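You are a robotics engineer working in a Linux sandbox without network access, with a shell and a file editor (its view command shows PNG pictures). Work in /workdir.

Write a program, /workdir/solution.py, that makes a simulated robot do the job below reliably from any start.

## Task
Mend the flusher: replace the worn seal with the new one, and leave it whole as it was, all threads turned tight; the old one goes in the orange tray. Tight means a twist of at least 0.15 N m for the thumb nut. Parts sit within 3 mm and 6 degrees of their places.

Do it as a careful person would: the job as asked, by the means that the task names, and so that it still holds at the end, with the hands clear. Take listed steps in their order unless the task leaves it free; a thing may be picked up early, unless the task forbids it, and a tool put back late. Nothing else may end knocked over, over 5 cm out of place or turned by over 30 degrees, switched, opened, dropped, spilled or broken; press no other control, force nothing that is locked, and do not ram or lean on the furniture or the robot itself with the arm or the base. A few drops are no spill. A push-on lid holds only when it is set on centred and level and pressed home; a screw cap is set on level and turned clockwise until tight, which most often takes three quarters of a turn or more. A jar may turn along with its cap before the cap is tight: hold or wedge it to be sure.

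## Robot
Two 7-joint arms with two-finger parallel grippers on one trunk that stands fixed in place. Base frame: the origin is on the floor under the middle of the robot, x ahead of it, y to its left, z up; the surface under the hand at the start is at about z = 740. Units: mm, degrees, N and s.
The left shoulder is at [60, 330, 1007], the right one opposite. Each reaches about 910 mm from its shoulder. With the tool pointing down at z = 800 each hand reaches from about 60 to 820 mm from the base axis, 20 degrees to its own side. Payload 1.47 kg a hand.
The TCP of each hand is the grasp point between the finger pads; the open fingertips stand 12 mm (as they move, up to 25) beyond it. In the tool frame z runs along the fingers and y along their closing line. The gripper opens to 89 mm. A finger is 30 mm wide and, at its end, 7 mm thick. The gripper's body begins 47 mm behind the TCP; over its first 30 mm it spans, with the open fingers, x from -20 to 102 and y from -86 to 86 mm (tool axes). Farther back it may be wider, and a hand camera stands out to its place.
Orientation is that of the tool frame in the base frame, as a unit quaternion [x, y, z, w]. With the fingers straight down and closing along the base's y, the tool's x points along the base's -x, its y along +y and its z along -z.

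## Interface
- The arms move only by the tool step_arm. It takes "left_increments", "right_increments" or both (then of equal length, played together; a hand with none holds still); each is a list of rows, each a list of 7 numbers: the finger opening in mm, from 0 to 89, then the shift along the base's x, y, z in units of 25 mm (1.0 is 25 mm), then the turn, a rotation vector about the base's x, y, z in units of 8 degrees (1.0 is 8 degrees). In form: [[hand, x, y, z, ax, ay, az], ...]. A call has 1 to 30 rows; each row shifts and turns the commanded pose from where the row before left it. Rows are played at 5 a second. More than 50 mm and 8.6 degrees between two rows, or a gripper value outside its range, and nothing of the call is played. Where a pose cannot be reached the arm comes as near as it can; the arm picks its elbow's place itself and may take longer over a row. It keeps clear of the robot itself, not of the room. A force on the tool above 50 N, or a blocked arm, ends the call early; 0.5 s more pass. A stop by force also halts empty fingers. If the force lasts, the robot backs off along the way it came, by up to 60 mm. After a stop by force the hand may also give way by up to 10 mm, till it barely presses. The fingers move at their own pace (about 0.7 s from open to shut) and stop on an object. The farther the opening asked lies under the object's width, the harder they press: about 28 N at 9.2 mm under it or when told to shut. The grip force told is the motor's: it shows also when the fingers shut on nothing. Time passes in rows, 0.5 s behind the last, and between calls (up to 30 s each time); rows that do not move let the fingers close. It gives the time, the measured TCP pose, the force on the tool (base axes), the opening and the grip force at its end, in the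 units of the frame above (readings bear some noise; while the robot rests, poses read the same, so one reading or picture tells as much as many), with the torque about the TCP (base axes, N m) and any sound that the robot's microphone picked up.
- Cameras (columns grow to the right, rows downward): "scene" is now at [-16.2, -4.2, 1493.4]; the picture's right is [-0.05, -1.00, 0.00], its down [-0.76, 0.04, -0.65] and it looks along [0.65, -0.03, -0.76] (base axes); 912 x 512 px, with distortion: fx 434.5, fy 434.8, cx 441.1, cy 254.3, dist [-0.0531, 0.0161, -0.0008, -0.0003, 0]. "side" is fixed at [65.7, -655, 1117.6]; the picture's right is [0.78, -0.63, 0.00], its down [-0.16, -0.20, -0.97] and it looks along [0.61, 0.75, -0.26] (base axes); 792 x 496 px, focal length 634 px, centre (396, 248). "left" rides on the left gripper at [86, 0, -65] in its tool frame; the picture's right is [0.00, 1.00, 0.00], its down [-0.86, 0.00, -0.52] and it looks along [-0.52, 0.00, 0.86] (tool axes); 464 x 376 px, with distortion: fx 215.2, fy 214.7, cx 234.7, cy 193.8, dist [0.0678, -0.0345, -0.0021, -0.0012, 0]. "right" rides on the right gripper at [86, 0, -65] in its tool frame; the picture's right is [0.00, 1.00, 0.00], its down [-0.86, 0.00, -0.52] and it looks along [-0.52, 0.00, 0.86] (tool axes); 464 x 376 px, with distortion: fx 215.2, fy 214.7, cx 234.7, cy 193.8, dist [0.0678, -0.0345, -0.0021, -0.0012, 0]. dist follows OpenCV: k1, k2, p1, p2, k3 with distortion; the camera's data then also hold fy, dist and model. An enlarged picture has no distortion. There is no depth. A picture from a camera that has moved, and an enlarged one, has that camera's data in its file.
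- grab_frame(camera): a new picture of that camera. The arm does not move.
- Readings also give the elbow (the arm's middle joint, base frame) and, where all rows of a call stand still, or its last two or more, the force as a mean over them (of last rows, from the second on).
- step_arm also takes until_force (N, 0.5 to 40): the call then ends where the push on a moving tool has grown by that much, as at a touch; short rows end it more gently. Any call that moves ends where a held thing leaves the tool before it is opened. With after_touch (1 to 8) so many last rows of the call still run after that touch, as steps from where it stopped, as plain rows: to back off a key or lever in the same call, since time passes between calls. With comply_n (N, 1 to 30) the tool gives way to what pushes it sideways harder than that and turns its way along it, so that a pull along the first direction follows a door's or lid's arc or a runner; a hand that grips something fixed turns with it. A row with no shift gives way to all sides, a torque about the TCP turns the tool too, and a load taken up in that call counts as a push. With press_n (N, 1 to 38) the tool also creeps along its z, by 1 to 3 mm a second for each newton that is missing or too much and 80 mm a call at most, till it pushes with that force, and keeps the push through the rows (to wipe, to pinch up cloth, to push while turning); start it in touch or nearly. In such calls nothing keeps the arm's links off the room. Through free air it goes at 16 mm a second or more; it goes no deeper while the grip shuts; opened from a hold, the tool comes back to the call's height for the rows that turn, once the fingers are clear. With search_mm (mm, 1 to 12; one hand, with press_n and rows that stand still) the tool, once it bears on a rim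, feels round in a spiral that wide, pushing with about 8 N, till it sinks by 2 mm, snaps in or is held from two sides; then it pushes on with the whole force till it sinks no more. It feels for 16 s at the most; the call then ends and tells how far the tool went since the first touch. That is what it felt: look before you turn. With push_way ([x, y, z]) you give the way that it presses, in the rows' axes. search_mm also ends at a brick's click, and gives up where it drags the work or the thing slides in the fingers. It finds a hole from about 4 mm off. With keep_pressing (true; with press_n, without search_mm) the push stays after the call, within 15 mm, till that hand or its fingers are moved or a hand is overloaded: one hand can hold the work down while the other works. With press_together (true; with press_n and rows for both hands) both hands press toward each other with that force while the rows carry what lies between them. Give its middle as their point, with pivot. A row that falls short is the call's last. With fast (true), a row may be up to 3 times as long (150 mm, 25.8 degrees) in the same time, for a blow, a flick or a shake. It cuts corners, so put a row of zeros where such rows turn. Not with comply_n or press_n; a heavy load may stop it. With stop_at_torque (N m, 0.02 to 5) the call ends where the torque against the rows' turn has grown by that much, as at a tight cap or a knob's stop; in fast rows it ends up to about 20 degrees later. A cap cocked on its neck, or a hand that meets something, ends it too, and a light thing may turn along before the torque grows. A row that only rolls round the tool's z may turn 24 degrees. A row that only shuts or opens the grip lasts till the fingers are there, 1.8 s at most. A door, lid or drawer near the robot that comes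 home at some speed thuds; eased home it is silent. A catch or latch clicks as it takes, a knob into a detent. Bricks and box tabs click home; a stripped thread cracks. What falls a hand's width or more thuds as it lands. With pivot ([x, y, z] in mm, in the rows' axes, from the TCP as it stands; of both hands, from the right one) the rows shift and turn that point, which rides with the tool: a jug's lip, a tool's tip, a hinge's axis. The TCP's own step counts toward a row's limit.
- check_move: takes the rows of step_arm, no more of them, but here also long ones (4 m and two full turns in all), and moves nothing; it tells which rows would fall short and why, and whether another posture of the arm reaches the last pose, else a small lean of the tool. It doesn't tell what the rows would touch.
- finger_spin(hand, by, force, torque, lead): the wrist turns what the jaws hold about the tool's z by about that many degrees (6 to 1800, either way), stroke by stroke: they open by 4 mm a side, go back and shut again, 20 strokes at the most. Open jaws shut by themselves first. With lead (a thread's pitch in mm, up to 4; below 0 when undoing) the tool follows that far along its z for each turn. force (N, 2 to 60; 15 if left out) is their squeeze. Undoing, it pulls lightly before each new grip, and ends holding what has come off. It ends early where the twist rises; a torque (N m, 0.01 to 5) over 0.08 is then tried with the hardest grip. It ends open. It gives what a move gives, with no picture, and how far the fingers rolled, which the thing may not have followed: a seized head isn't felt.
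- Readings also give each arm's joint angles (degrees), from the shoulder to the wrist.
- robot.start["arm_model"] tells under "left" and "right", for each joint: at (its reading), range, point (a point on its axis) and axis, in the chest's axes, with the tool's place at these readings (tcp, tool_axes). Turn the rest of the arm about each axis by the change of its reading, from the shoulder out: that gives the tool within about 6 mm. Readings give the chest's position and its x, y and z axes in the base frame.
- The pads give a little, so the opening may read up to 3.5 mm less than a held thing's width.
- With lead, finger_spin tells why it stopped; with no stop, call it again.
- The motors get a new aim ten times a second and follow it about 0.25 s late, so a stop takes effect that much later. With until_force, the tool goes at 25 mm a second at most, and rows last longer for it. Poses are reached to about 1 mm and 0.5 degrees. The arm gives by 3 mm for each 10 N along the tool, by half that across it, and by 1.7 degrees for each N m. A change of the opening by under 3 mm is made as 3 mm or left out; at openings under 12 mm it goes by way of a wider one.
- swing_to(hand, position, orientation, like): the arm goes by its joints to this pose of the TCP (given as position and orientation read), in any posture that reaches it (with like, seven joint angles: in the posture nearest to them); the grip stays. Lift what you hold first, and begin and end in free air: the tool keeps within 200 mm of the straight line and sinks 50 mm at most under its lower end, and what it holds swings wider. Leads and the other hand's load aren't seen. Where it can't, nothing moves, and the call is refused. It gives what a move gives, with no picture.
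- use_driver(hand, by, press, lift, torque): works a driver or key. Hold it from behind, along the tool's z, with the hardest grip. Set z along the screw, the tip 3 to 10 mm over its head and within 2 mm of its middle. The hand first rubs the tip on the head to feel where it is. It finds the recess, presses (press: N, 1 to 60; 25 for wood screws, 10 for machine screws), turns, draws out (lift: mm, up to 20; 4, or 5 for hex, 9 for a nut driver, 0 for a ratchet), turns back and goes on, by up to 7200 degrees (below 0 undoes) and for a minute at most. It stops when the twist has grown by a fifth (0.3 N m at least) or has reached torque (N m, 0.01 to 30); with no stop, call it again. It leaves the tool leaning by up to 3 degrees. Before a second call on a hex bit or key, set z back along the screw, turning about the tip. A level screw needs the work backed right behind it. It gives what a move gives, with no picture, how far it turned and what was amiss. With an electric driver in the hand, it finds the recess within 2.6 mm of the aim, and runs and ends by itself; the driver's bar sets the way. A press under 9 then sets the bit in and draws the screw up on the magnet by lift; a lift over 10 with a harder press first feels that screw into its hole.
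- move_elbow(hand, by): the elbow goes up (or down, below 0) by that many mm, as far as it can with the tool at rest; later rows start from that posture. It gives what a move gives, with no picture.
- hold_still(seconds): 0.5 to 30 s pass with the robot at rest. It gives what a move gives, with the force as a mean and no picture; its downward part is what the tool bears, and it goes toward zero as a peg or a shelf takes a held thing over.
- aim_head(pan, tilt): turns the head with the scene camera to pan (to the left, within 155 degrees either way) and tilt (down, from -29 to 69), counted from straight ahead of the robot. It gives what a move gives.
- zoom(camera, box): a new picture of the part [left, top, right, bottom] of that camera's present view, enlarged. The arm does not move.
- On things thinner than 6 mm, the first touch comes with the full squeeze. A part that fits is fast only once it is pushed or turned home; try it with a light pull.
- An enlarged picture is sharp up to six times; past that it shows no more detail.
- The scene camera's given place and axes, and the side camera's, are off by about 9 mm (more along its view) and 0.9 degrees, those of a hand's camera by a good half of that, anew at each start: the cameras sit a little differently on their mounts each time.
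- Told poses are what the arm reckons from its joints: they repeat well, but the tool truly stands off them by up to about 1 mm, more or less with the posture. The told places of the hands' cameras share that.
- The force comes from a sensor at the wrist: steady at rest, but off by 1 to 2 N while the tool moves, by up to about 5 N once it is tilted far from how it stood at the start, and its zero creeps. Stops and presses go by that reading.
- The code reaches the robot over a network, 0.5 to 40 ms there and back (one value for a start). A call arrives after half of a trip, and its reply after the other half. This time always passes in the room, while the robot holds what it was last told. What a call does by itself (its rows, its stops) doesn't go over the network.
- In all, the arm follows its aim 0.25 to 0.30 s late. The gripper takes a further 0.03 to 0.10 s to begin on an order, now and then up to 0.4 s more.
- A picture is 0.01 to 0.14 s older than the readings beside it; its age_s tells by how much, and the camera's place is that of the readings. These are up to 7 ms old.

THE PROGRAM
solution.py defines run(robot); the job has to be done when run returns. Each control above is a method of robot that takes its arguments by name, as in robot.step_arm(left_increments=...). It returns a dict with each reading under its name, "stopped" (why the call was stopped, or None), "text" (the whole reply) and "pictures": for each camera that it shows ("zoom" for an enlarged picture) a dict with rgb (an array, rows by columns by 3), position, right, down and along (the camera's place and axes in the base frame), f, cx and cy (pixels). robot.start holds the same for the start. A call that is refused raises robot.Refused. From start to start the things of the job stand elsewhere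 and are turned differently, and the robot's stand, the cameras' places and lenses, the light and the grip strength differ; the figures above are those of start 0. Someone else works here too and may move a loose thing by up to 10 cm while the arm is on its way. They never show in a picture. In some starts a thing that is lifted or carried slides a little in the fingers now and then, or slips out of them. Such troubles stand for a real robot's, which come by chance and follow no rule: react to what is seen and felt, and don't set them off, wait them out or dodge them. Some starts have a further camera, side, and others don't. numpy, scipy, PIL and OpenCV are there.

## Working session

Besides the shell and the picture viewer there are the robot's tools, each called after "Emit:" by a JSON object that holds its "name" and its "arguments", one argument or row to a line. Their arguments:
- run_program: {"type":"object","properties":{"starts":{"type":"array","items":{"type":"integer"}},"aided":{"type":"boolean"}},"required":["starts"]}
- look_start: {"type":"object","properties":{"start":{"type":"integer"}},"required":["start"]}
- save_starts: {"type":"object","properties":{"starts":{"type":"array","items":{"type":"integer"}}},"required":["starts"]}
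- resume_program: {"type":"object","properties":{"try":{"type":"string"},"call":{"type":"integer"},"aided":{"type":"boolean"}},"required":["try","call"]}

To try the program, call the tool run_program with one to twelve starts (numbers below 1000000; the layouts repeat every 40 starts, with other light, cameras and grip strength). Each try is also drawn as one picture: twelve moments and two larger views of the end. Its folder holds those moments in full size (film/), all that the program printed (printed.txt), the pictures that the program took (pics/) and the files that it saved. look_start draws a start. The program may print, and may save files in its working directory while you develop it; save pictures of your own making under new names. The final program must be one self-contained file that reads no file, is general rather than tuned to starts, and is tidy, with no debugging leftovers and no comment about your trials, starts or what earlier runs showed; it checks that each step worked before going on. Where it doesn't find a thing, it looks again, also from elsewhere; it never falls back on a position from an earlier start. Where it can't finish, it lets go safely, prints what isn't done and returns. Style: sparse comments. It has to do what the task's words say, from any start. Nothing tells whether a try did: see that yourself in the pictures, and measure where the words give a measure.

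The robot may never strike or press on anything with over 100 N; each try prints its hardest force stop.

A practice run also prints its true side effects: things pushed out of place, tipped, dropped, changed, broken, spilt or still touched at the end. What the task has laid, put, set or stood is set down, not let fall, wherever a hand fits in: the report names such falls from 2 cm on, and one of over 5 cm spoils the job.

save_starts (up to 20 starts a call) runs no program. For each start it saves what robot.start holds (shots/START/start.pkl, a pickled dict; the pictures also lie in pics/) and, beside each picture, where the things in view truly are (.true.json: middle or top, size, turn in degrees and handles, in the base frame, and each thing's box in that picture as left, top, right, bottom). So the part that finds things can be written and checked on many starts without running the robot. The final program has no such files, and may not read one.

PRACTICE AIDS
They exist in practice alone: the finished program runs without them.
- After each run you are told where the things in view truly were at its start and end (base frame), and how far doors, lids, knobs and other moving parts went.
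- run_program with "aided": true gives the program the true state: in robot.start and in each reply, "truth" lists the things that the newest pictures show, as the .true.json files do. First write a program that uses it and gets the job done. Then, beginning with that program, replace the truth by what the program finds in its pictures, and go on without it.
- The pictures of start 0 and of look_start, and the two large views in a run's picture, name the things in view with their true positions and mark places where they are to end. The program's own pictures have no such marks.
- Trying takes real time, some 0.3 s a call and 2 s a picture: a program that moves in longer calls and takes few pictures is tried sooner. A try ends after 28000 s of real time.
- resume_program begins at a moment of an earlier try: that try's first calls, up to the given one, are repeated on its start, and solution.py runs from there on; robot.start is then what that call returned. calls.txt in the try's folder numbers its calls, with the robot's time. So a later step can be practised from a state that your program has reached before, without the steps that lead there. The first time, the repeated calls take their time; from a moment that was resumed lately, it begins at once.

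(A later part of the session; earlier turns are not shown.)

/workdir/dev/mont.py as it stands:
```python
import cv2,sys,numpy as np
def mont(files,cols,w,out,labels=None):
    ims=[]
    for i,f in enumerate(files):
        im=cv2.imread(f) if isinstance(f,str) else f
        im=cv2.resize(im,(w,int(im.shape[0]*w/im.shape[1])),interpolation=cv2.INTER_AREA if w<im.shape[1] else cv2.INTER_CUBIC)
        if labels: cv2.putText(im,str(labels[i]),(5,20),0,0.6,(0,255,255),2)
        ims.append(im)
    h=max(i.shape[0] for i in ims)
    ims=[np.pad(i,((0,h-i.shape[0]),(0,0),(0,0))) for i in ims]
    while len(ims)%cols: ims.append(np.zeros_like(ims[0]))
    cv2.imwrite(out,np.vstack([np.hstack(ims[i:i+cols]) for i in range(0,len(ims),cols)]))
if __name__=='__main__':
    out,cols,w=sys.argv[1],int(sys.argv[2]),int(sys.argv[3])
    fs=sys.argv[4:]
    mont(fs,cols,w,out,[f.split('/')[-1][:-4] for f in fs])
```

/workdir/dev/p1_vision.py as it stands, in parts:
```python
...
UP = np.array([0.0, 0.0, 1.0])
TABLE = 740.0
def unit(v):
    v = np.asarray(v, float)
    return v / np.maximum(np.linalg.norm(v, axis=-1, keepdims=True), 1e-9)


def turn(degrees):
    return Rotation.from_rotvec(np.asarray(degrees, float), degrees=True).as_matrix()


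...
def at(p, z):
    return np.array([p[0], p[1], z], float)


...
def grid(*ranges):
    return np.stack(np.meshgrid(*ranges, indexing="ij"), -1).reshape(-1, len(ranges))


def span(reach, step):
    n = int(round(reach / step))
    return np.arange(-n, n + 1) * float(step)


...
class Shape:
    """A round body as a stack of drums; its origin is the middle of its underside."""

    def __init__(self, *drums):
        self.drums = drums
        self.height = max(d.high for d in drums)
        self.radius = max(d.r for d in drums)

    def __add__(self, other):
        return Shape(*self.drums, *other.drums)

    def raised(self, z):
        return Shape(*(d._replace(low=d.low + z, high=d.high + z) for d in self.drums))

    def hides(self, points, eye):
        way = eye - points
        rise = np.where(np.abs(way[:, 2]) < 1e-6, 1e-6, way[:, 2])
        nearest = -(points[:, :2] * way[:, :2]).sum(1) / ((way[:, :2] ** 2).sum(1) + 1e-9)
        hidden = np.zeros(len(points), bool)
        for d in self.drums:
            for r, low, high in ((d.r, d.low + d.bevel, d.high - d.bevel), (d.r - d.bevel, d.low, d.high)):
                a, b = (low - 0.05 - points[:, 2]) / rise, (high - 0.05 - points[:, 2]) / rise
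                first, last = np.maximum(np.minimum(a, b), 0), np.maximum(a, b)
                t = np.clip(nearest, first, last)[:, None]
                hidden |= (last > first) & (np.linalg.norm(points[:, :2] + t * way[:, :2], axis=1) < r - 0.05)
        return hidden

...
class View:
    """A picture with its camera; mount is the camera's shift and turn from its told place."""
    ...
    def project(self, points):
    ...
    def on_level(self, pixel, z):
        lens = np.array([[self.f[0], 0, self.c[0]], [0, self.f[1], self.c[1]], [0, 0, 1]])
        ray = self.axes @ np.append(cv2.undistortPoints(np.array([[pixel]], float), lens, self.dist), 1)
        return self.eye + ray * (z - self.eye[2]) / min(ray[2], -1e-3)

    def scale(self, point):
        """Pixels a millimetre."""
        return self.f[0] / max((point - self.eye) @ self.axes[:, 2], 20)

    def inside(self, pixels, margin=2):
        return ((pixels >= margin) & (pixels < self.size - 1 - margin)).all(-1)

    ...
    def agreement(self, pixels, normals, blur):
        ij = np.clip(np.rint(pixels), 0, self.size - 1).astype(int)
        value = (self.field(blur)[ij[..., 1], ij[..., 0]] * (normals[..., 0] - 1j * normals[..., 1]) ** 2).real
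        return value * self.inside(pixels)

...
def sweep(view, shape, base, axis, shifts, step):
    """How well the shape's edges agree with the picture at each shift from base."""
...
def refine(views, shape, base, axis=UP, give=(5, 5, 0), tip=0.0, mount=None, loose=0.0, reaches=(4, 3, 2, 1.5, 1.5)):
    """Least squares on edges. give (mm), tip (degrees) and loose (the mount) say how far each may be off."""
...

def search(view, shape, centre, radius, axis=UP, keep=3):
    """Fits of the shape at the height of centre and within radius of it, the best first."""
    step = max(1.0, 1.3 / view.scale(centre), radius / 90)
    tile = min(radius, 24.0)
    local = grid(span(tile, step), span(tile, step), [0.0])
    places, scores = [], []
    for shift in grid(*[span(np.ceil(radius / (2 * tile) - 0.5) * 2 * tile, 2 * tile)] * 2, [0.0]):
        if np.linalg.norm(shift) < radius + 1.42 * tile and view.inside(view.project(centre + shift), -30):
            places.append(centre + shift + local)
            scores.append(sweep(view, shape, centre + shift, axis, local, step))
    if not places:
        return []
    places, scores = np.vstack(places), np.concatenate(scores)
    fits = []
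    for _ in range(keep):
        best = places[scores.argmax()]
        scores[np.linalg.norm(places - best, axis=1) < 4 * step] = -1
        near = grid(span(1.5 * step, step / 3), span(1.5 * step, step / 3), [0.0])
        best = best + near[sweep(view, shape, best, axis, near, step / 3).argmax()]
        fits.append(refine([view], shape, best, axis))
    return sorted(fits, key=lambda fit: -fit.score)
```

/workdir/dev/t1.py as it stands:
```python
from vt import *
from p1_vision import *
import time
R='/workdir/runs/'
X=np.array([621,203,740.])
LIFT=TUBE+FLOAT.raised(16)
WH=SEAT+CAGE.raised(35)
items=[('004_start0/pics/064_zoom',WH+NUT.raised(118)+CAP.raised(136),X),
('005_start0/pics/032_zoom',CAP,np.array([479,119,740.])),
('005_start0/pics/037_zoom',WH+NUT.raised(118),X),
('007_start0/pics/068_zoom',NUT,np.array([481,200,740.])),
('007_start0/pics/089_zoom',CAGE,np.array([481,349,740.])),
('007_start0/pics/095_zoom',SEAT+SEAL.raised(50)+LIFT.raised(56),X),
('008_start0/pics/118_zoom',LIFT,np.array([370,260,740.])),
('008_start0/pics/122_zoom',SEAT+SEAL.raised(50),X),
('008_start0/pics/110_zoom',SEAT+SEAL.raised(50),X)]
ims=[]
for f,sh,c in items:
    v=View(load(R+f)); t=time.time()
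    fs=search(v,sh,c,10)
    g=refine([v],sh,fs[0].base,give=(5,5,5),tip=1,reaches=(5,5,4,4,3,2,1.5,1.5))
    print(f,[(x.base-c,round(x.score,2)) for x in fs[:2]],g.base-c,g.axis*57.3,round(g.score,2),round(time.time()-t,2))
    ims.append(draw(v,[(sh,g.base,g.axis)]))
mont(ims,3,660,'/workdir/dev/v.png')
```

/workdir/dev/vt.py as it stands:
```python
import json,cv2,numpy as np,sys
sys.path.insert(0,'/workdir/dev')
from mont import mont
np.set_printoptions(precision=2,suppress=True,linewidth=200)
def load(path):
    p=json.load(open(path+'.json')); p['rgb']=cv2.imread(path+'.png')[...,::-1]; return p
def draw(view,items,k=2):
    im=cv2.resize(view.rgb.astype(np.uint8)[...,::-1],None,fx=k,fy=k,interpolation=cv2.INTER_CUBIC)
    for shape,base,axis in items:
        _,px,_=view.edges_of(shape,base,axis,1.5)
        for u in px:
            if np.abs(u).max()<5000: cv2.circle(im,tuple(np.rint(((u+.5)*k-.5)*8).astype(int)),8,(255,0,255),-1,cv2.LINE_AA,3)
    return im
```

View /workdir/dev/v.png

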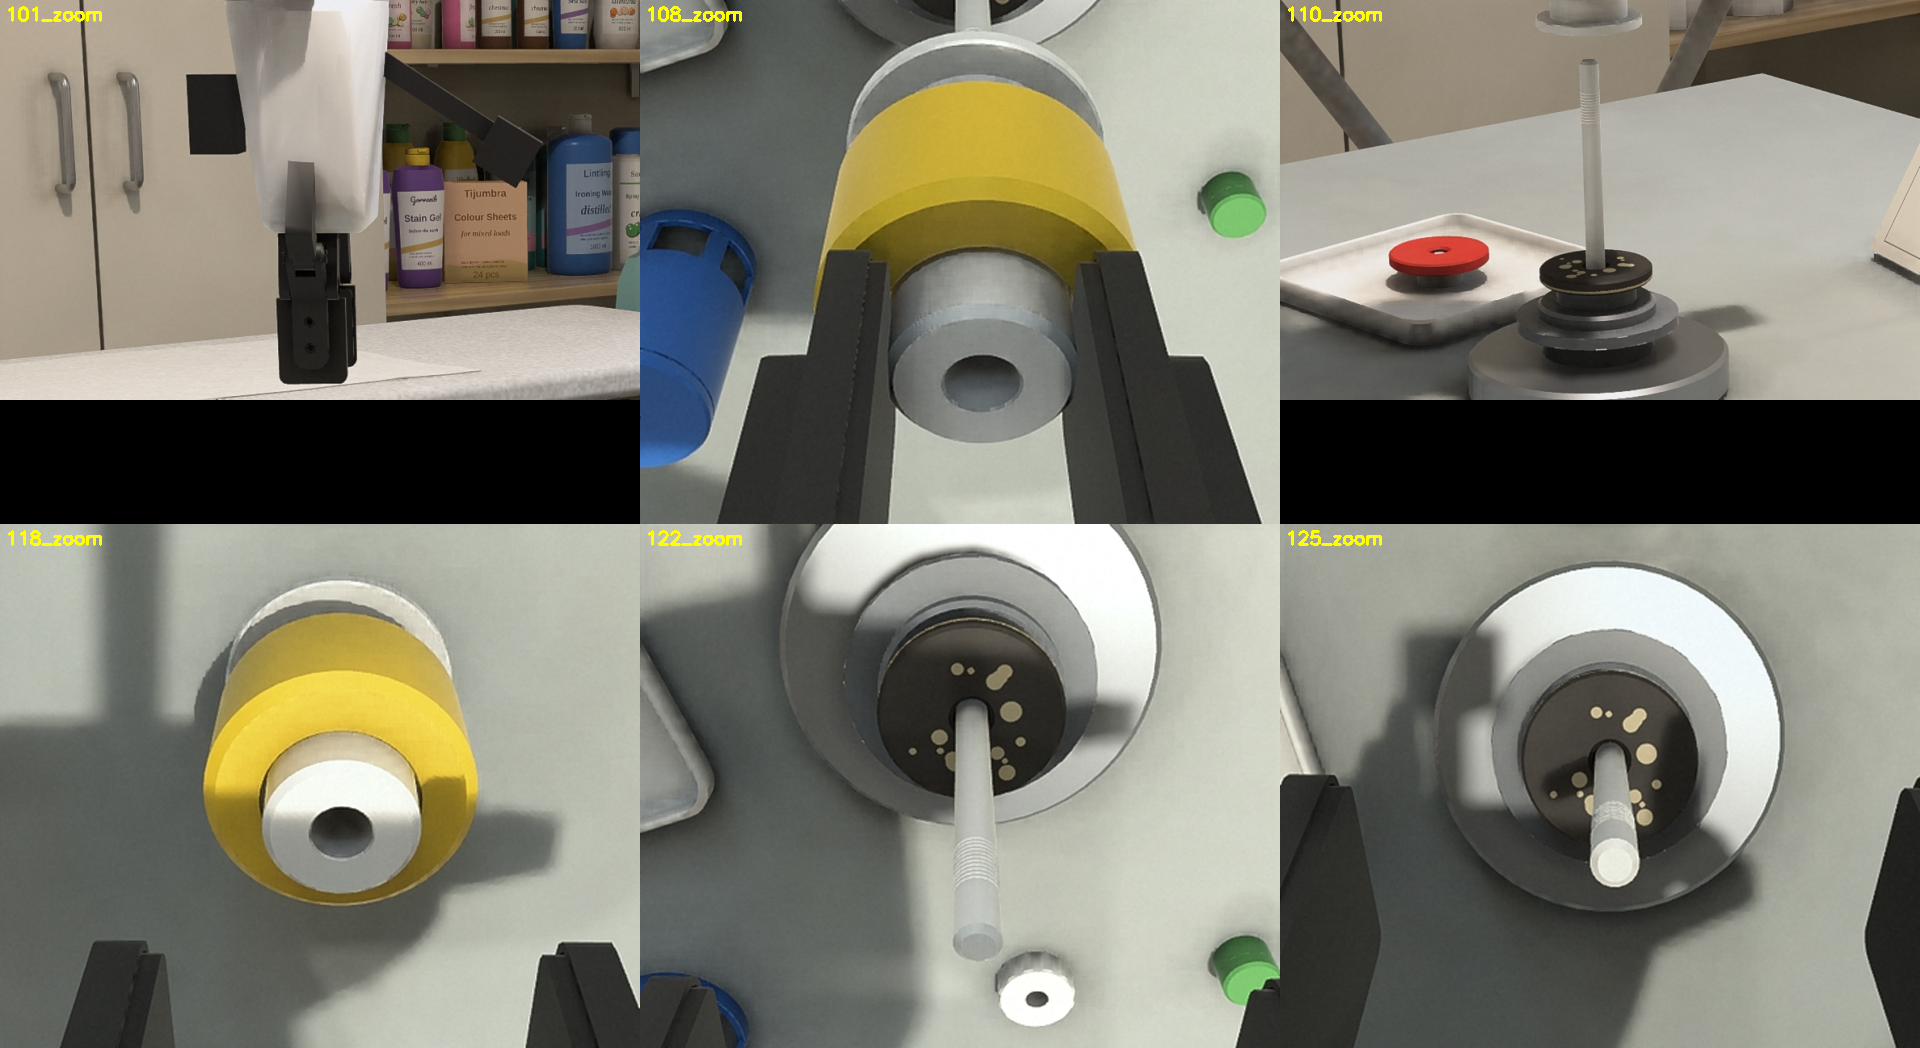

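```bash
cd /workdir/dev; python3 - <<'E'
s=open('p1_vision.py').read()
i=s.index('def search(')
s=s[:i]+'''def search(view, shape, centre, radius, depth=0.0, axis=UP, tip=0.0, keep=3):
    """Fits of the shape within radius of centre and depth of its height, the best first."""
    step = max(1.0, 1.3 / view.scale(centre), radius / 90)
    tile = min(radius, 24.0)
    local = grid(span(tile, step), span(tile, step), span(depth, 1.5 * step))
    places, scores = [], []
    for shift in grid(*[span(np.ceil(radius / (2 * tile) - 0.5) * 2 * tile, 2 * tile)] * 2, [0.0]):
        ends = view.project(centre + shift + np.outer([0, shape.height], axis))
        if np.linalg.norm(shift) < radius + 1.42 * tile and view.inside(ends, -tile * view.scale(centre)).any():
            places.append(centre + shift + local)
            scores.append(sweep(view, shape, centre + shift, axis, local, step))
    if not places:
        return []
    places, scores = np.vstack(places), np.concatenate(scores)
    fits = []
    for _ in range(keep):
        best = places[scores.argmax()]
        scores[np.linalg.norm(places - best, axis=1) < 3 * step] = -1
        near = grid(*[span(1.5 * step, step / 3)] * 2, span(min(depth, 1.5 * step), step / 2))
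        best = best + near[sweep(view, shape, best, axis, near, step / 3).argmax()]
        fits.append(refine([view], shape, best, axis, (5, 5, min(depth, 5)), tip))
    return sorted(fits, key=lambda fit: -fit.score)
'''
open('p1_vision.py','w').write(s)
E
sed -i 's/search(v,sh,c,10)/search(v,sh,c,12,10)/' t1.py; python3 t1.py
```

```text
004_start0/pics/064_zoom [(array([ 4.75, -3.45,  8.46]), 0.6), (array([ 4.75, -3.45,  8.45]), 0.6)] [ 4.97 -3.46  8.42] [-0.1  0.  57.3] 0.6 0.23
005_start0/pics/032_zoom [(array([ 4.99, -3.56,  8.3 ]), 0.58), (array([ 4.99, -3.55,  8.3 ]), 0.58)] [ 5.44 -3.69  8.61] [-0.62  0.4  57.3 ] 0.6 0.09
005_start0/pics/037_zoom [(array([ 4.65, -3.66,  8.32]), 0.55), (array([ 4.66, -3.67,  8.33]), 0.55)] [ 4.89 -3.59  8.33] [-0.1  -0.03 57.3 ] 0.55 0.24
007_start0/pics/068_zoom [(array([ 5.31, -3.72,  8.63]), 0.51), (array([ 5.36, -3.74,  8.71]), 0.5)] [ 6.01 -3.93  9.55] [-0.84  0.45 57.29] 0.53 0.11
007_start0/pics/089_zoom [(array([ 4.75, -3.67,  8.36]), 0.69), (array([ 4.75, -3.67,  8.35]), 0.69)] [ 5.09 -3.72  8.3 ] [-0.37  0.06 57.3 ] 0.7 0.13
007_start0/pics/095_zoom [(array([ 5.34, -3.52,  9.29]), 0.54), (array([ 5.34, -3.52,  9.29]), 0.54)] [ 5.17 -3.63  9.56] [ 0.16  0.06 57.3 ] 0.55 0.31
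008_start0/pics/118_zoom [(array([ 4.11, -3.61,  8.06]), 0.57), (array([ 4.11, -3.61,  8.07]), 0.57)] [ 4.19 -3.67  8.06] [-0.15  0.1  57.3 ] 0.57 0.23
008_start0/pics/122_zoom [(array([ 5.45, -3.71,  9.5 ]), 0.56), (array([ 5.44, -3.71,  9.49]), 0.56)] [ 5.38 -3.7   9.67] [ 0.13 -0.   57.3 ] 0.56 0.22
008_start0/pics/110_zoom [(array([-2.93,  0.82,  1.4 ]), 0.43), (array([-3.36,  0.14,  1.64]), 0.43)] [-2.42  0.82  1.34] [-0.32  0.12 57.3 ] 0.46 0.27
```

View /workdir/dev/v.png

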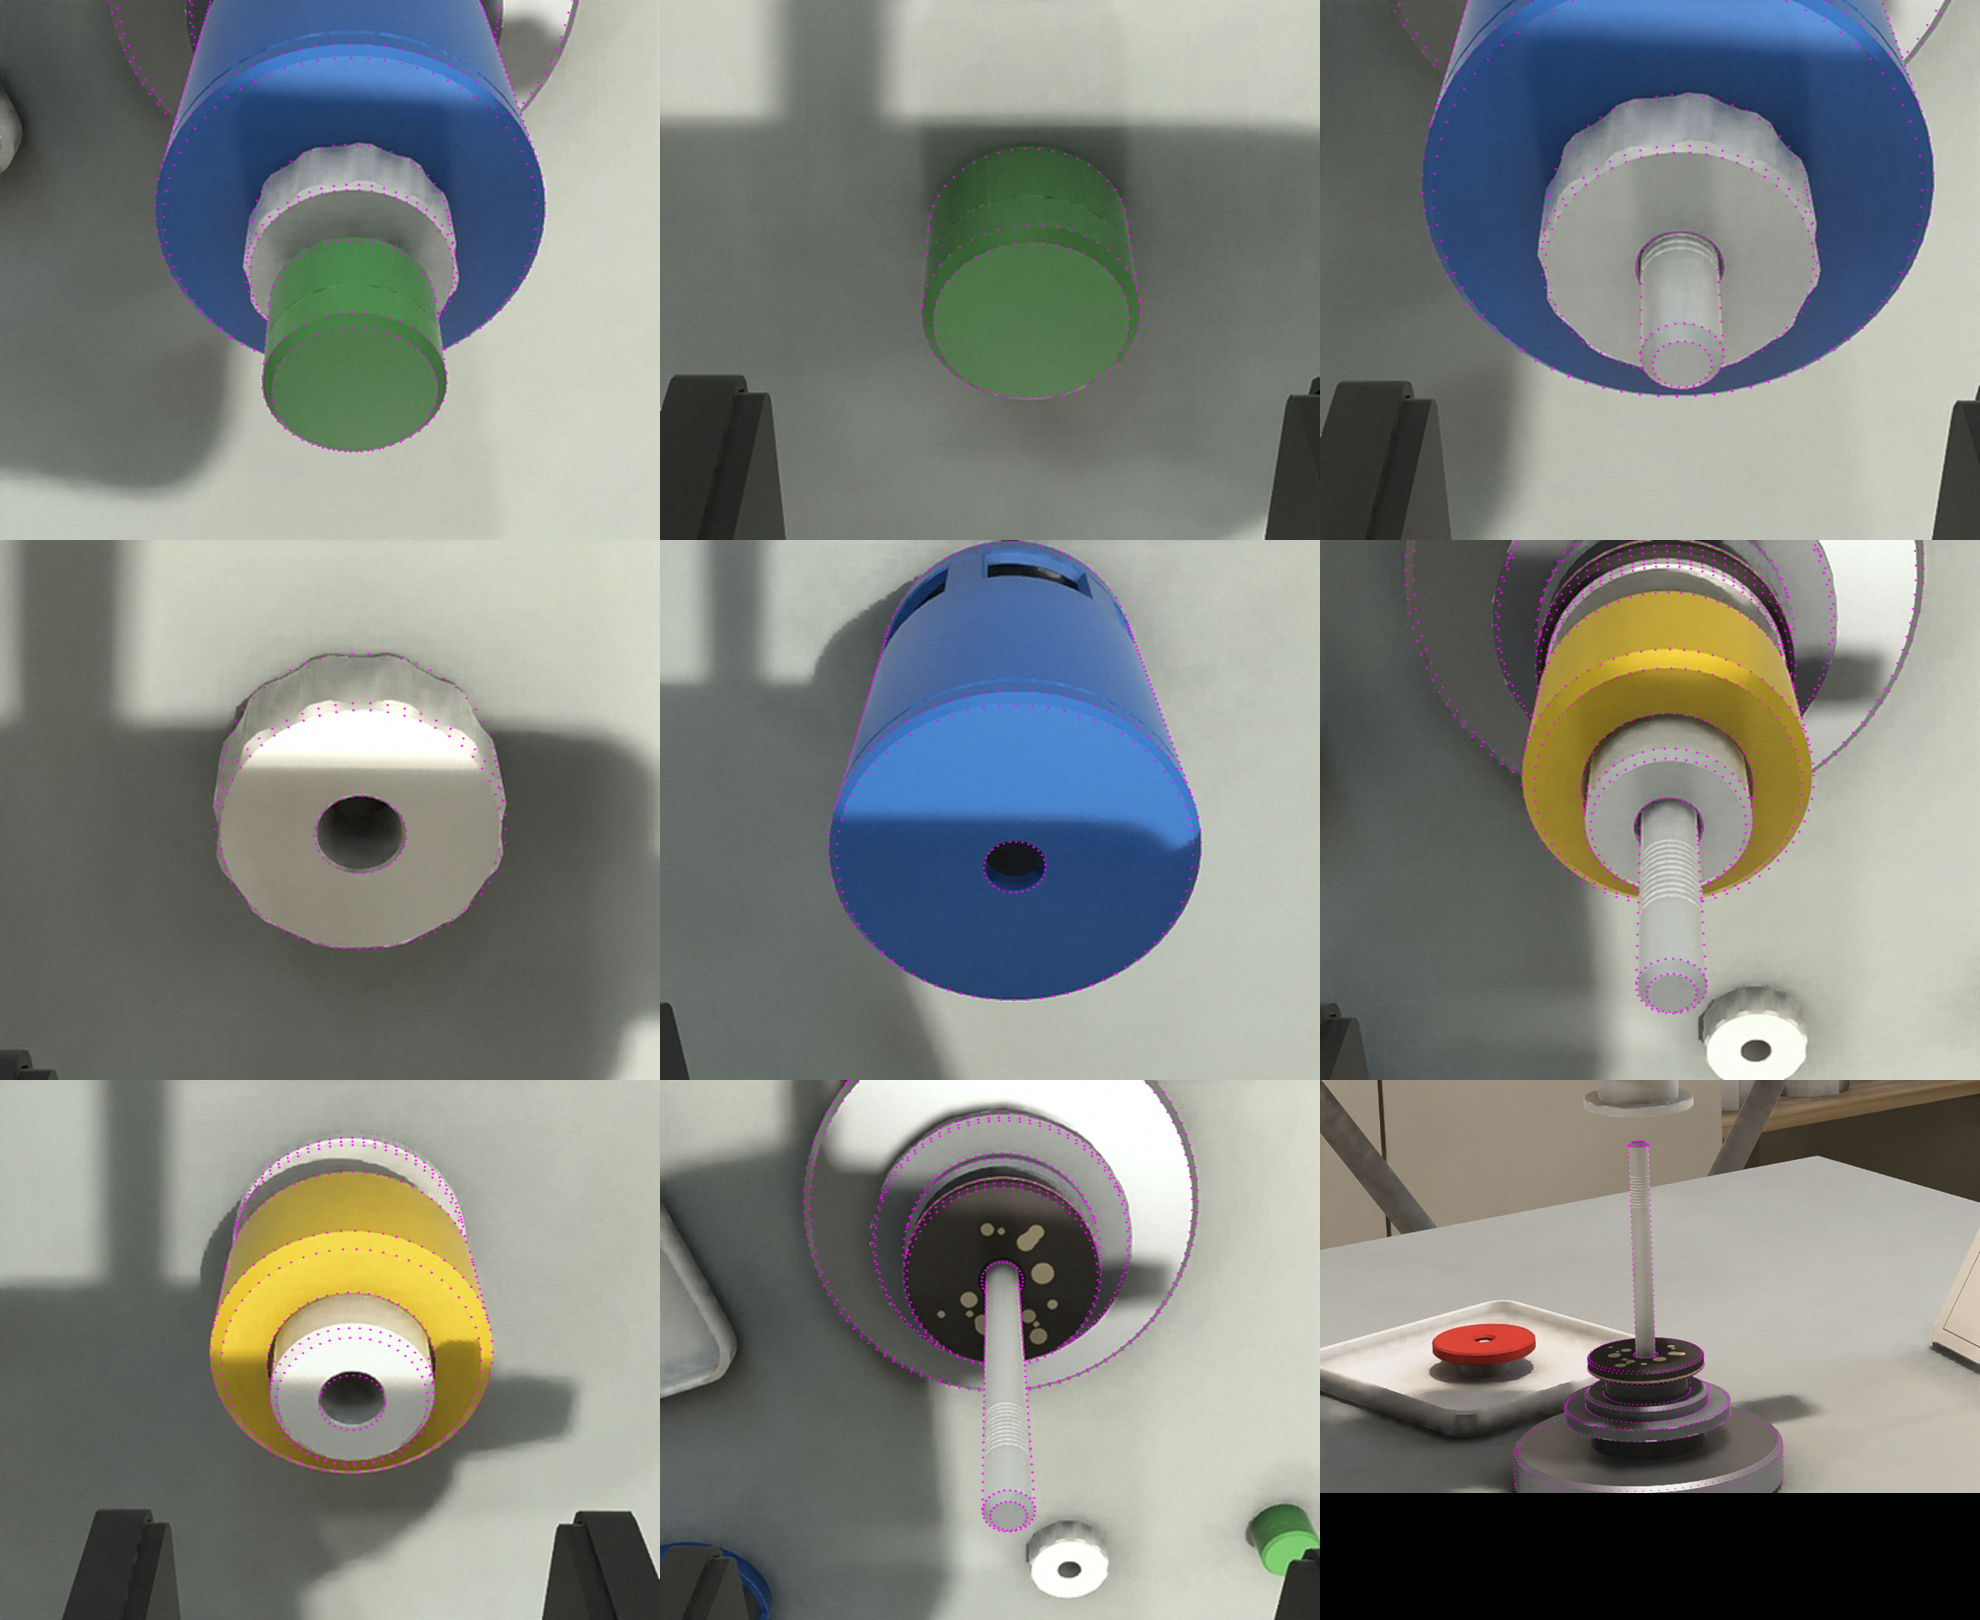

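```bash
cd /workdir/dev; cat > t2.py <<'E'
from vt import *
from p1_vision import *
import pickle,glob
R='/workdir/runs/003_start0/pics/'
a=View(load(R+'002_zoom')); b=View(load(R+'003_zoom'))
P=[]
for u,v in (((160,32),(275,14)),((772,60),(657,63)),((183,462),(128,325)),((738,500),(455,492))):
    A=np.zeros((3,3));B=np.zeros(3)
    for w,px in((a,u),(b,v)):
        d=unit(w.axes@np.append((np.array(px)-w.c)/w.f,1)); M=np.eye(3)-np.outer(d,d);A+=M;B+=M@w.eye
    p=np.linalg.solve(A,B); P.append(p); print(p,(p-[886,46,0])@turn([0,0,-10]))
print(np.linalg.norm(P[0]-P[2]),np.linalg.norm(P[1]-P[3]))
st={}
for s in range(40):
    d=pickle.load(open(f'../shots/{s}/start.pkl','rb'))
    th={t['name']:t for f in glob.glob(f'../shots/{s}/pics/*.true.json') for t in json.load(open(f))['things']}
    v=View(d['pictures']['scene']); hsv=cv2.cvtColor(v.rgb/255,cv2.COLOR_RGB2HSV)
    for n,k,off in(('valve cage','centre',[-29,0,15]),('orange tray','top',[0,0,0]),('valve cage','centre',[-130,0,-76])):
        u=np.rint(v.project(np.array(th[n][k])+off)).astype(int); st.setdefault((n,off[2]),[]).append(hsv[u[1],u[0]])
    if s<12: print(s,v.f,{c:(p['rgb'].shape[:2],p['f']) for c,p in d['pictures'].items() if c in('left','right')})
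for k,x in st.items(): print(k,np.percentile(x,[10,25,50,75,90],axis=0).T)
E
python3 t2.py
```

```text
[ 986.67  260.1  1002.61] [  61.96  228.33 1002.61]
[ 915.93 -157.16 1005.46] [  64.76 -194.88 1005.46]
[836.67 282.26 737.67] [-89.61 224.1  737.67]
[ 765.5  -134.93  742.76] [ -87.25 -199.1   742.76]
305.2638099366622 303.53450266271005
0 [434.5 434.8] {'right': ((376, 464), 215.2), 'left': ((376, 464), 215.2)}
1 [341.  341.3] {'right': ((376, 464), 215.2), 'left': ((376, 464), 215.2)}
2 [406.9 407.2] {'right': ((376, 464), 215.2), 'left': ((376, 464), 215.2)}
3 [381.3 381.6] {'right': ((376, 464), 215.2), 'left': ((376, 464), 215.2)}
4 [339.9 340.2] {'right': ((376, 464), 215.2), 'left': ((376, 464), 215.2)}
5 [444.3 444.7] {'right': ((376, 464), 215.2), 'left': ((376, 464), 215.2)}
6 [344.2 344.5] {'right': ((376, 464), 215.2), 'left': ((376, 464), 215.2)}
7 [426.7 427.1] {'right': ((376, 464), 215.2), 'left': ((376, 464), 215.2)}
8 [426.7 427.1] {'right': ((376, 464), 215.2), 'left': ((376, 464), 215.2)}
9 [408.  408.3] {'right': ((376, 464), 215.2), 'left': ((376, 464), 215.2)}
10 [366.4 366.7] {'right': ((376, 464), 215.2), 'left': ((376, 464), 215.2)}
11 [337.3 337.6] {'right': ((376, 464), 215.2), 'left': ((376, 464), 215.2)}
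('valve cage', 15) [[214.74 215.56 216.73 217.53 218.94]
 [  0.52   0.57   0.61   0.63   0.63]
 [  0.36   0.37   0.41   0.45   0.48]]
('orange tray', 0) [[22.59 23.69 24.86 26.18 27.35]
 [ 0.59  0.67  0.73  0.76  0.77]
 [ 0.14  0.84  0.92  0.99  1.  ]]
('valve cage', -76) [[ 36.15  44.34  64.29 102.08 187.95]
 [  0.03   0.05   0.06   0.09   0.11]
 [  0.5    0.6    0.67   0.72   0.78]]
```

```bash
cd /workdir/dev; python3 - <<'E'
s=open('p1_vision.py').read()
s=s.replace('''    return Rotation.from_rotvec(np.asarray(degrees, float), degrees=True).as_matrix()''','''    return cv2.Rodrigues(np.radians(np.asarray(degrees, float)))[0]''')
s=s.replace('''    """A round body as a stack of drums; its origin is the middle of its underside."""

    def __init__(self, *drums):
        self.drums = drums
''','''    """A round body as a stack of drums, from the middle of its underside; screens only hide its edges."""

    def __init__(self, *drums, screens=()):
        self.drums, self.screens = drums, screens
''')
s=s.replace('''    def hides(self''','''    def amid(self, other):
        return Shape(*self.drums, screens=other.drums)

    def hides(self''')
s=s.replace('''        for d in self.drums:
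            for r, low, high in''','''        for d in self.drums + self.screens:
            for r, low, high in''')
s+='''

# ---------------------------------------------------------------- colours, tray, leaflet and table

# lowest hue, highest hue, lowest saturation
COLOURS = {"blue": (203, 232, 0.42), "green": (85, 145, 0.3), "yellow": (38, 62, 0.5),
           "orange": (15, 36, 0.52), "red": (345, 373, 0.5)}


def coloured(rgb, colour):
    hsv = cv2.cvtColor(np.clip(rgb, 0, 255).reshape(-1, 1, 3) / np.float32(255), cv2.COLOR_RGB2HSV)
    hue, saturation, value = np.moveaxis(hsv.reshape(rgb.shape), -1, 0)
    if colour == "dark":
        return value < 0.36
    if colour == "white":
        return (saturation < 0.3) & (value > 0.2)
    low, high, least = COLOURS[colour]
    return ((hue - low) % 360 < high - low) & (saturation > least) & (value > 0.13)


def patches(view, colour, z, area):
    """Places at height z of the colour's patches that are about that large (mm2), the likeliest first."""
    mask = cv2.morphologyEx(coloured(view.smooth, colour).astype(np.uint8), cv2.MORPH_CLOSE, np.ones((3, 3)))
    count, _, stats, middles = cv2.connectedComponentsWithStats(mask)
    found = []
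    for i in range(1, count):
        if stats[i, 4] >= 6:
            place = view.on_level(middles[i], z)
            misfit = abs(np.log(stats[i, 4] / view.scale(place) ** 2 / area))
            if misfit < 1.0 and 150 < place[0] < 1000 and abs(place[1]) < 850:
                found.append((misfit, place))
    return [place for _, place in sorted(found, key=lambda item: item[0])]


def from_above(view, centre, reach, step):
    """The picture laid on the level of centre: places, colours and what is in view."""
    side = span(reach, step)
    places = (centre + grid(side, side, [0.0])).reshape(len(side), len(side), 3)
    pixels = view.project(places).astype(np.float32)
    return places, cv2.remap(view.smooth, pixels[..., 0], pixels[..., 1], cv2.INTER_LINEAR), view.inside(pixels)


def tray_in(view, near, reach):
    """The middle of the orange tray's floor, if all of the tray shows."""
    places, rgb, seen = from_above(view, at(near, TABLE + 20), reach + 100, 2.0)
    mask = cv2.morphologyEx((coloured(rgb, "orange") & seen).astype(np.uint8), cv2.MORPH_OPEN, np.ones((3, 3)))
    for contour in cv2.findContours(mask, cv2.RETR_EXTERNAL, cv2.CHAIN_APPROX_SIMPLE)[0]:
        middle, sides, _ = cv2.minAreaRect(places[contour[:, 0, 1], contour[:, 0, 0], :2].astype(np.float32))
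        if 112 < min(sides) and max(sides) < 160:
            return at(middle, TABLE + 4)
    return None


LEAFLET = np.array([[0, -210, 2], [0, 210, 2], [152, 210, 264], [152, -210, 264]], float)


def leaflet_in(view, flusher):
    """The place and heading of the leaflet's leaning board, which faces the flusher."""
    sides = np.roll(LEAFLET, -1, 0) - LEAFLET
    points = (LEAFLET[:, None] + np.linspace(0.05, 0.95, 10)[:, None] * sides[:, None]).reshape(-1, 3)

    def rate(places, heading, blur):
        pixels = view.project(places[:, None] + points @ turn(heading * UP).T).reshape(len(places), 4, 10, 2)
        way = unit(pixels[:, :, -1:] - pixels[:, :, :1])
        return view.agreement(pixels, np.stack([-way[..., 1], way[..., 0]], -1), blur).mean((1, 2))

    rough = []
    for heading in range(0, 360, 3):
        places = at(flusher, TABLE) + grid(np.arange(70.0, 520, 10), span(400, 12), [0.0]) @ turn(heading * UP).T
        places = places[(places[:, 0] > 250) & (places[:, 0] < 1100)]
        if len(places):
            scores = rate(places, heading, 2.5)
            rough += [(scores[i], heading, places[i]) for i in np.argsort(-scores)[:4]]
    best = (0.0, 0.0, None)
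    for _, heading, place in sorted(rough, key=lambda item: -item[0])[:40]:
        places = place + grid(span(15, 3), span(15, 3), [0.0])
        for h in heading + span(2, 1):
            scores = rate(places, h, 1.0)
            best = max(best, (scores.max(), h, places[scores.argmax()]), key=lambda item: item[0])
    print('leaflet score', best)  #D
    return (best[2], best[1]) if best[0] > 0.33 else None


def bare_table(view, near):
    """Places on the table, and for each how far the nearest thing, edge or hidden spot is."""
    step = 5.0
    places, rgb, seen = from_above(view, np.array([600.0, 0.0, TABLE]), 850, step)
    log = np.log(rgb + 8)
    tint = log - log.mean(2, keepdims=True)
    close = np.linalg.norm(places - at(near, TABLE), axis=2) < 250
    light = log.mean(2) - np.median(log.mean(2)[close & seen])
    mask = seen & (np.linalg.norm(tint - np.median(tint[close & seen], axis=0), axis=2) < 0.055)
    mask = cv2.medianBlur((mask & (light > -0.95) & (light < 0.4)).astype(np.uint8), 3)
    _, labels = cv2.connectedComponents(cv2.morphologyEx(mask, cv2.MORPH_OPEN, np.ones((5, 5))))
    table = labels == 1 + np.bincount(labels[close], minlength=2)[1:].argmax()
    room = step * cv2.distanceTransform(table.astype(np.uint8), cv2.DIST_L2, 5)
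    return places[::4, ::4].reshape(-1, 3), room[::4, ::4].ravel()
'''
open('p1_vision.py','w').write(s)
E
cat > t3.py <<'E'
from vt import *
import p1_vision
from p1_vision import *
import pickle,glob,time
p1_vision.print=lambda *a:print('%.2f'%a[1][0],end=' ')
ims=[]
for s in range(40):
    d=pickle.load(open(f'../shots/{s}/start.pkl','rb'))
    th={t['name']:t for f in glob.glob(f'../shots/{s}/pics/*.true.json') for t in json.load(open(f))['things']}
    v=View(d['pictures']['scene']); t=time.time()
    X=np.array(th['valve cage']['centre'])
    fl=patches(v,'blue',820,4300); se=patches(v,'red',758,1550); tr=patches(v,'orange',755,15000)
    trr=tray_in(v,tr[0],30) if tr else None
    lf=leaflet_in(v,X)
    f=lambda l,n,k='centre':[tuple(np.rint((p-th[n][k])[:2]).astype(int).tolist()) for p in l if p is not None]
    pl,room=bare_table(v,X)
    print(s,f(fl,'valve cage'),f(se,'new seal'),f(tr[:1]+[trr],'orange tray','top'),lf and (lf[0][:2].round(),lf[1],((X-lf[0])@turn(lf[1]*UP))[:2].round()),round(time.time()-t,1))
    im=v.rgb.astype(np.uint8)[...,::-1].copy()
    for u in v.project(pl[room>45]): cv2.circle(im,tuple(np.rint(u).astype(int)),2,(0,160,0),-1)
    if lf: cv2.polylines(im,[np.rint(v.project(lf[0]+LEAFLET@turn(lf[1]*UP).T)).astype(np.int32)],True,(255,0,255),2)
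    ims.append(im)
mont(ims,6,333,'v.png',range(40))
E
python3 t3.py
```

```text
0.74 0 [(-10, 5)] [(-8, 5)] [(6, 5), (6, 6)] (array([802.,  73.]), np.float64(353.0), array([-195.,  107.])) 1.2
0.77 1 [(-12, 5)] [(-7, 5)] [(2, 12), (3, 14)] (array([795.,  12.]), np.float64(4.0), array([-201.,  206.])) 1.2
0.70 2 [(-20, -7)] [(-14, -5)] [(-18, -3), (-18, -2)] (array([1022.,  659.]), np.float64(1.0), array([-516., -375.])) 1.1
0.71 3 [(0, 0)] [] [(16, -1), (15, 1)] (array([867., 100.]), np.float64(3.0), array([-380.,  -93.])) 1.1
0.82 4 [(-17, -9)] [(-12, -10)] [(-5, -11), (-4, -9)] (array([800.,  34.]), np.float64(355.0), array([-304.,   28.])) 1.1
0.74 5 [(-13, -7)] [(-5, -5)] [(-8, -5), (-8, -3)] (array([833., 142.]), np.float64(351.0), array([-345.,   -1.])) 1.1
0.81 6 [(-17, 13)] [(-13, 5)] [(-11, 44)] (array([901., 195.]), np.float64(2.0), array([-358., -117.])) 1.2
0.82 7 [(6, -3)] [(14, 4)] [(2, -5), (2, -3)] (array([817.,  78.]), np.float64(355.0), array([-133.,   88.])) 1.2
0.72 8 [(5, -14)] [(11, -13)] [(-3, -18), (9, -17)] (array([845., 154.]), np.float64(0.0), array([-127.,   78.])) 1.2
0.74 9 [(9, 2)] [(19, 5)] [(8, 5), (8, 6)] (array([813., 214.]), np.float64(356.0), array([-251.,   71.])) 1.1
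0.84 10 [(5, -7)] [(4, -10)] [(13, -7), (14, -7)] (array([ 551., -161.]), np.float64(183.0), array([-151.,  -57.])) 1.2
0.49 11 [(-2, -10)] [(9, -5)] [(4, -17), (6, -16)] (array([1049.,  661.]), np.float64(359.0), array([-509., -358.])) 1.2
0.78 12 [(-18, 2)] [(-14, 4)] [(-13, 3), (-12, 4)] (array([797.,   6.]), np.float64(7.0), array([-158.,  126.])) 1.2
0.81 13 [(-19, 0)] [(-13, 3)] [(-12, 1), (-15, 1)] (array([ 535., -145.]), np.float64(179.0), array([-121.,  -32.])) 1.3
0.64 14 [(-2, -5)] [(10, -1)] [] (array([1112.,  575.]), np.float64(1.0), array([-475., -319.])) 1.2
0.72 15 [(-19, -21)] [(-16, -23)] [(-7, -25), (-7, -23)] (array([793., 238.]), np.float64(4.0), array([-254.,  -86.])) 1.1
0.75 16 [(-27, -5)] [(-18, -9)] [] (array([833., 216.]), np.float64(352.0), array([-109., -122.])) 1.2
0.73 17 [(-8, -1)] [(-5, -13)] [(-8, 1), (-8, 3)] (array([806., 222.]), np.float64(357.0), array([-415., -143.])) 1.0
0.84 18 [(-6, 10)] [(2, 14)] [(4, 13), (5, 15)] (array([867., 187.]), np.float64(4.0), array([-371.,  -60.])) 1.1
0.59 19 [(-38, -18)] [(-41, -27)] [] (array([781., 135.]), np.float64(354.0), array([-268.,  101.])) 1.1
0.82 20 [(-8, 14)] [] [(-16, 6), (-14, 8)] (array([801.,  93.]), np.float64(2.0), array([-104.,   40.])) 1.2
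0.79 21 [(-28, 16)] [(-23, 20)] [(-15, 21), (-15, 23)] (array([809., 205.]), np.float64(1.0), array([-197.,   60.])) 1.2
0.82 22 [(6, 0)] [(17, 4)] [(-21, 7)] (array([859., 167.]), np.float64(5.0), array([-150.,   35.])) 1.2
0.58 23 [(2, -9)] [(10, -8)] [(10, -13), (19, -2)] (array([875., 113.]), np.float64(358.0), array([-298.,  101.])) 1.2
0.53 24 [(-18, 9)] [(-17, 12)] [(-16, 17), (-16, 18)] (array([1006.,  722.]), np.float64(2.0), array([-534., -333.])) 1.1
0.56 25 [(-24, 5)] [(-19, -3)] [(-20, 15), (-18, 14)] (array([736., 196.]), np.float64(7.0), array([-204.,  -48.])) 1.2
0.91 26 [(-11, 0)] [] [(-32, -11)] (array([912., 201.]), np.float64(1.0), array([-368., -100.])) 1.1
0.79 27 [(-6, -10)] [(7, -8)] [] (array([908., 120.]), np.float64(358.0), array([-231.,  -35.])) 1.2
0.73 28 [(0, -7)] [] [(4, -11), (6, -10)] (array([854.,  71.]), np.float64(356.0), array([-210.,   53.])) 1.2
0.66 29 [(-18, -4)] [(-8, -1)] [(-16, 0), (-17, 0)] (array([833.,  53.]), np.float64(353.0), array([-130.,  125.])) 1.2
0.62 30 [(-2, -23)] [(6, -23)] [(-5, -30), (3, -21)] (array([1088.,  597.]), np.float64(0.0), array([-519., -240.])) 1.2
0.64 31 [(-14, -22)] [(-6, -23)] [(-9, -25), (-9, -23)] (array([775.,  89.]), np.float64(353.0), array([-215.,  120.])) 1.2
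0.61 32 [(2, -7)] [(2, -11)] [(5, -9), (7, -10)] (array([797., 109.]), np.float64(1.0), array([-132., -100.])) 1.2
0.66 33 [(-32, -6)] [(-22, -9)] [(-27, 8), (-27, 10)] (array([745.,   5.]), np.float64(357.0), array([-64., 171.])) 1.2
0.81 34 [(18, -9)] [(21, -13)] [(12, -1), (25, -4)] (array([ 538., -184.]), np.float64(181.0), array([-124.,   -8.])) 1.2
0.85 35 [(-23, 7)] [(-16, 12)] [(-15, 0), (-12, -2)] (array([ 507., -154.]), np.float64(182.0), array([-157.,    9.])) 1.2
0.61 36 [(-33, -11)] [(-20, -20)] [(-30, -9), (-30, -7)] (array([751.,  96.]), np.float64(358.0), array([-159.,  -90.])) 1.2
0.87 37 [(-3, 7)] [(12, -1)] [(-4, 8), (-5, 7)] (array([824.,  46.]), np.float64(-2.0), array([-347., -159.])) 1.1
0.69 38 [(4, 6)] [(14, 8)] [(12, 7), (12, 5)] (array([ 542., -219.]), np.float64(178.0), array([-164.,  -90.])) 1.2
0.68 39 [(-31, -20)] [] [(-25, -18), (-26, -17)] (array([797., 162.]), np.float64(352.0), array([-248., -117.])) 1.1
```

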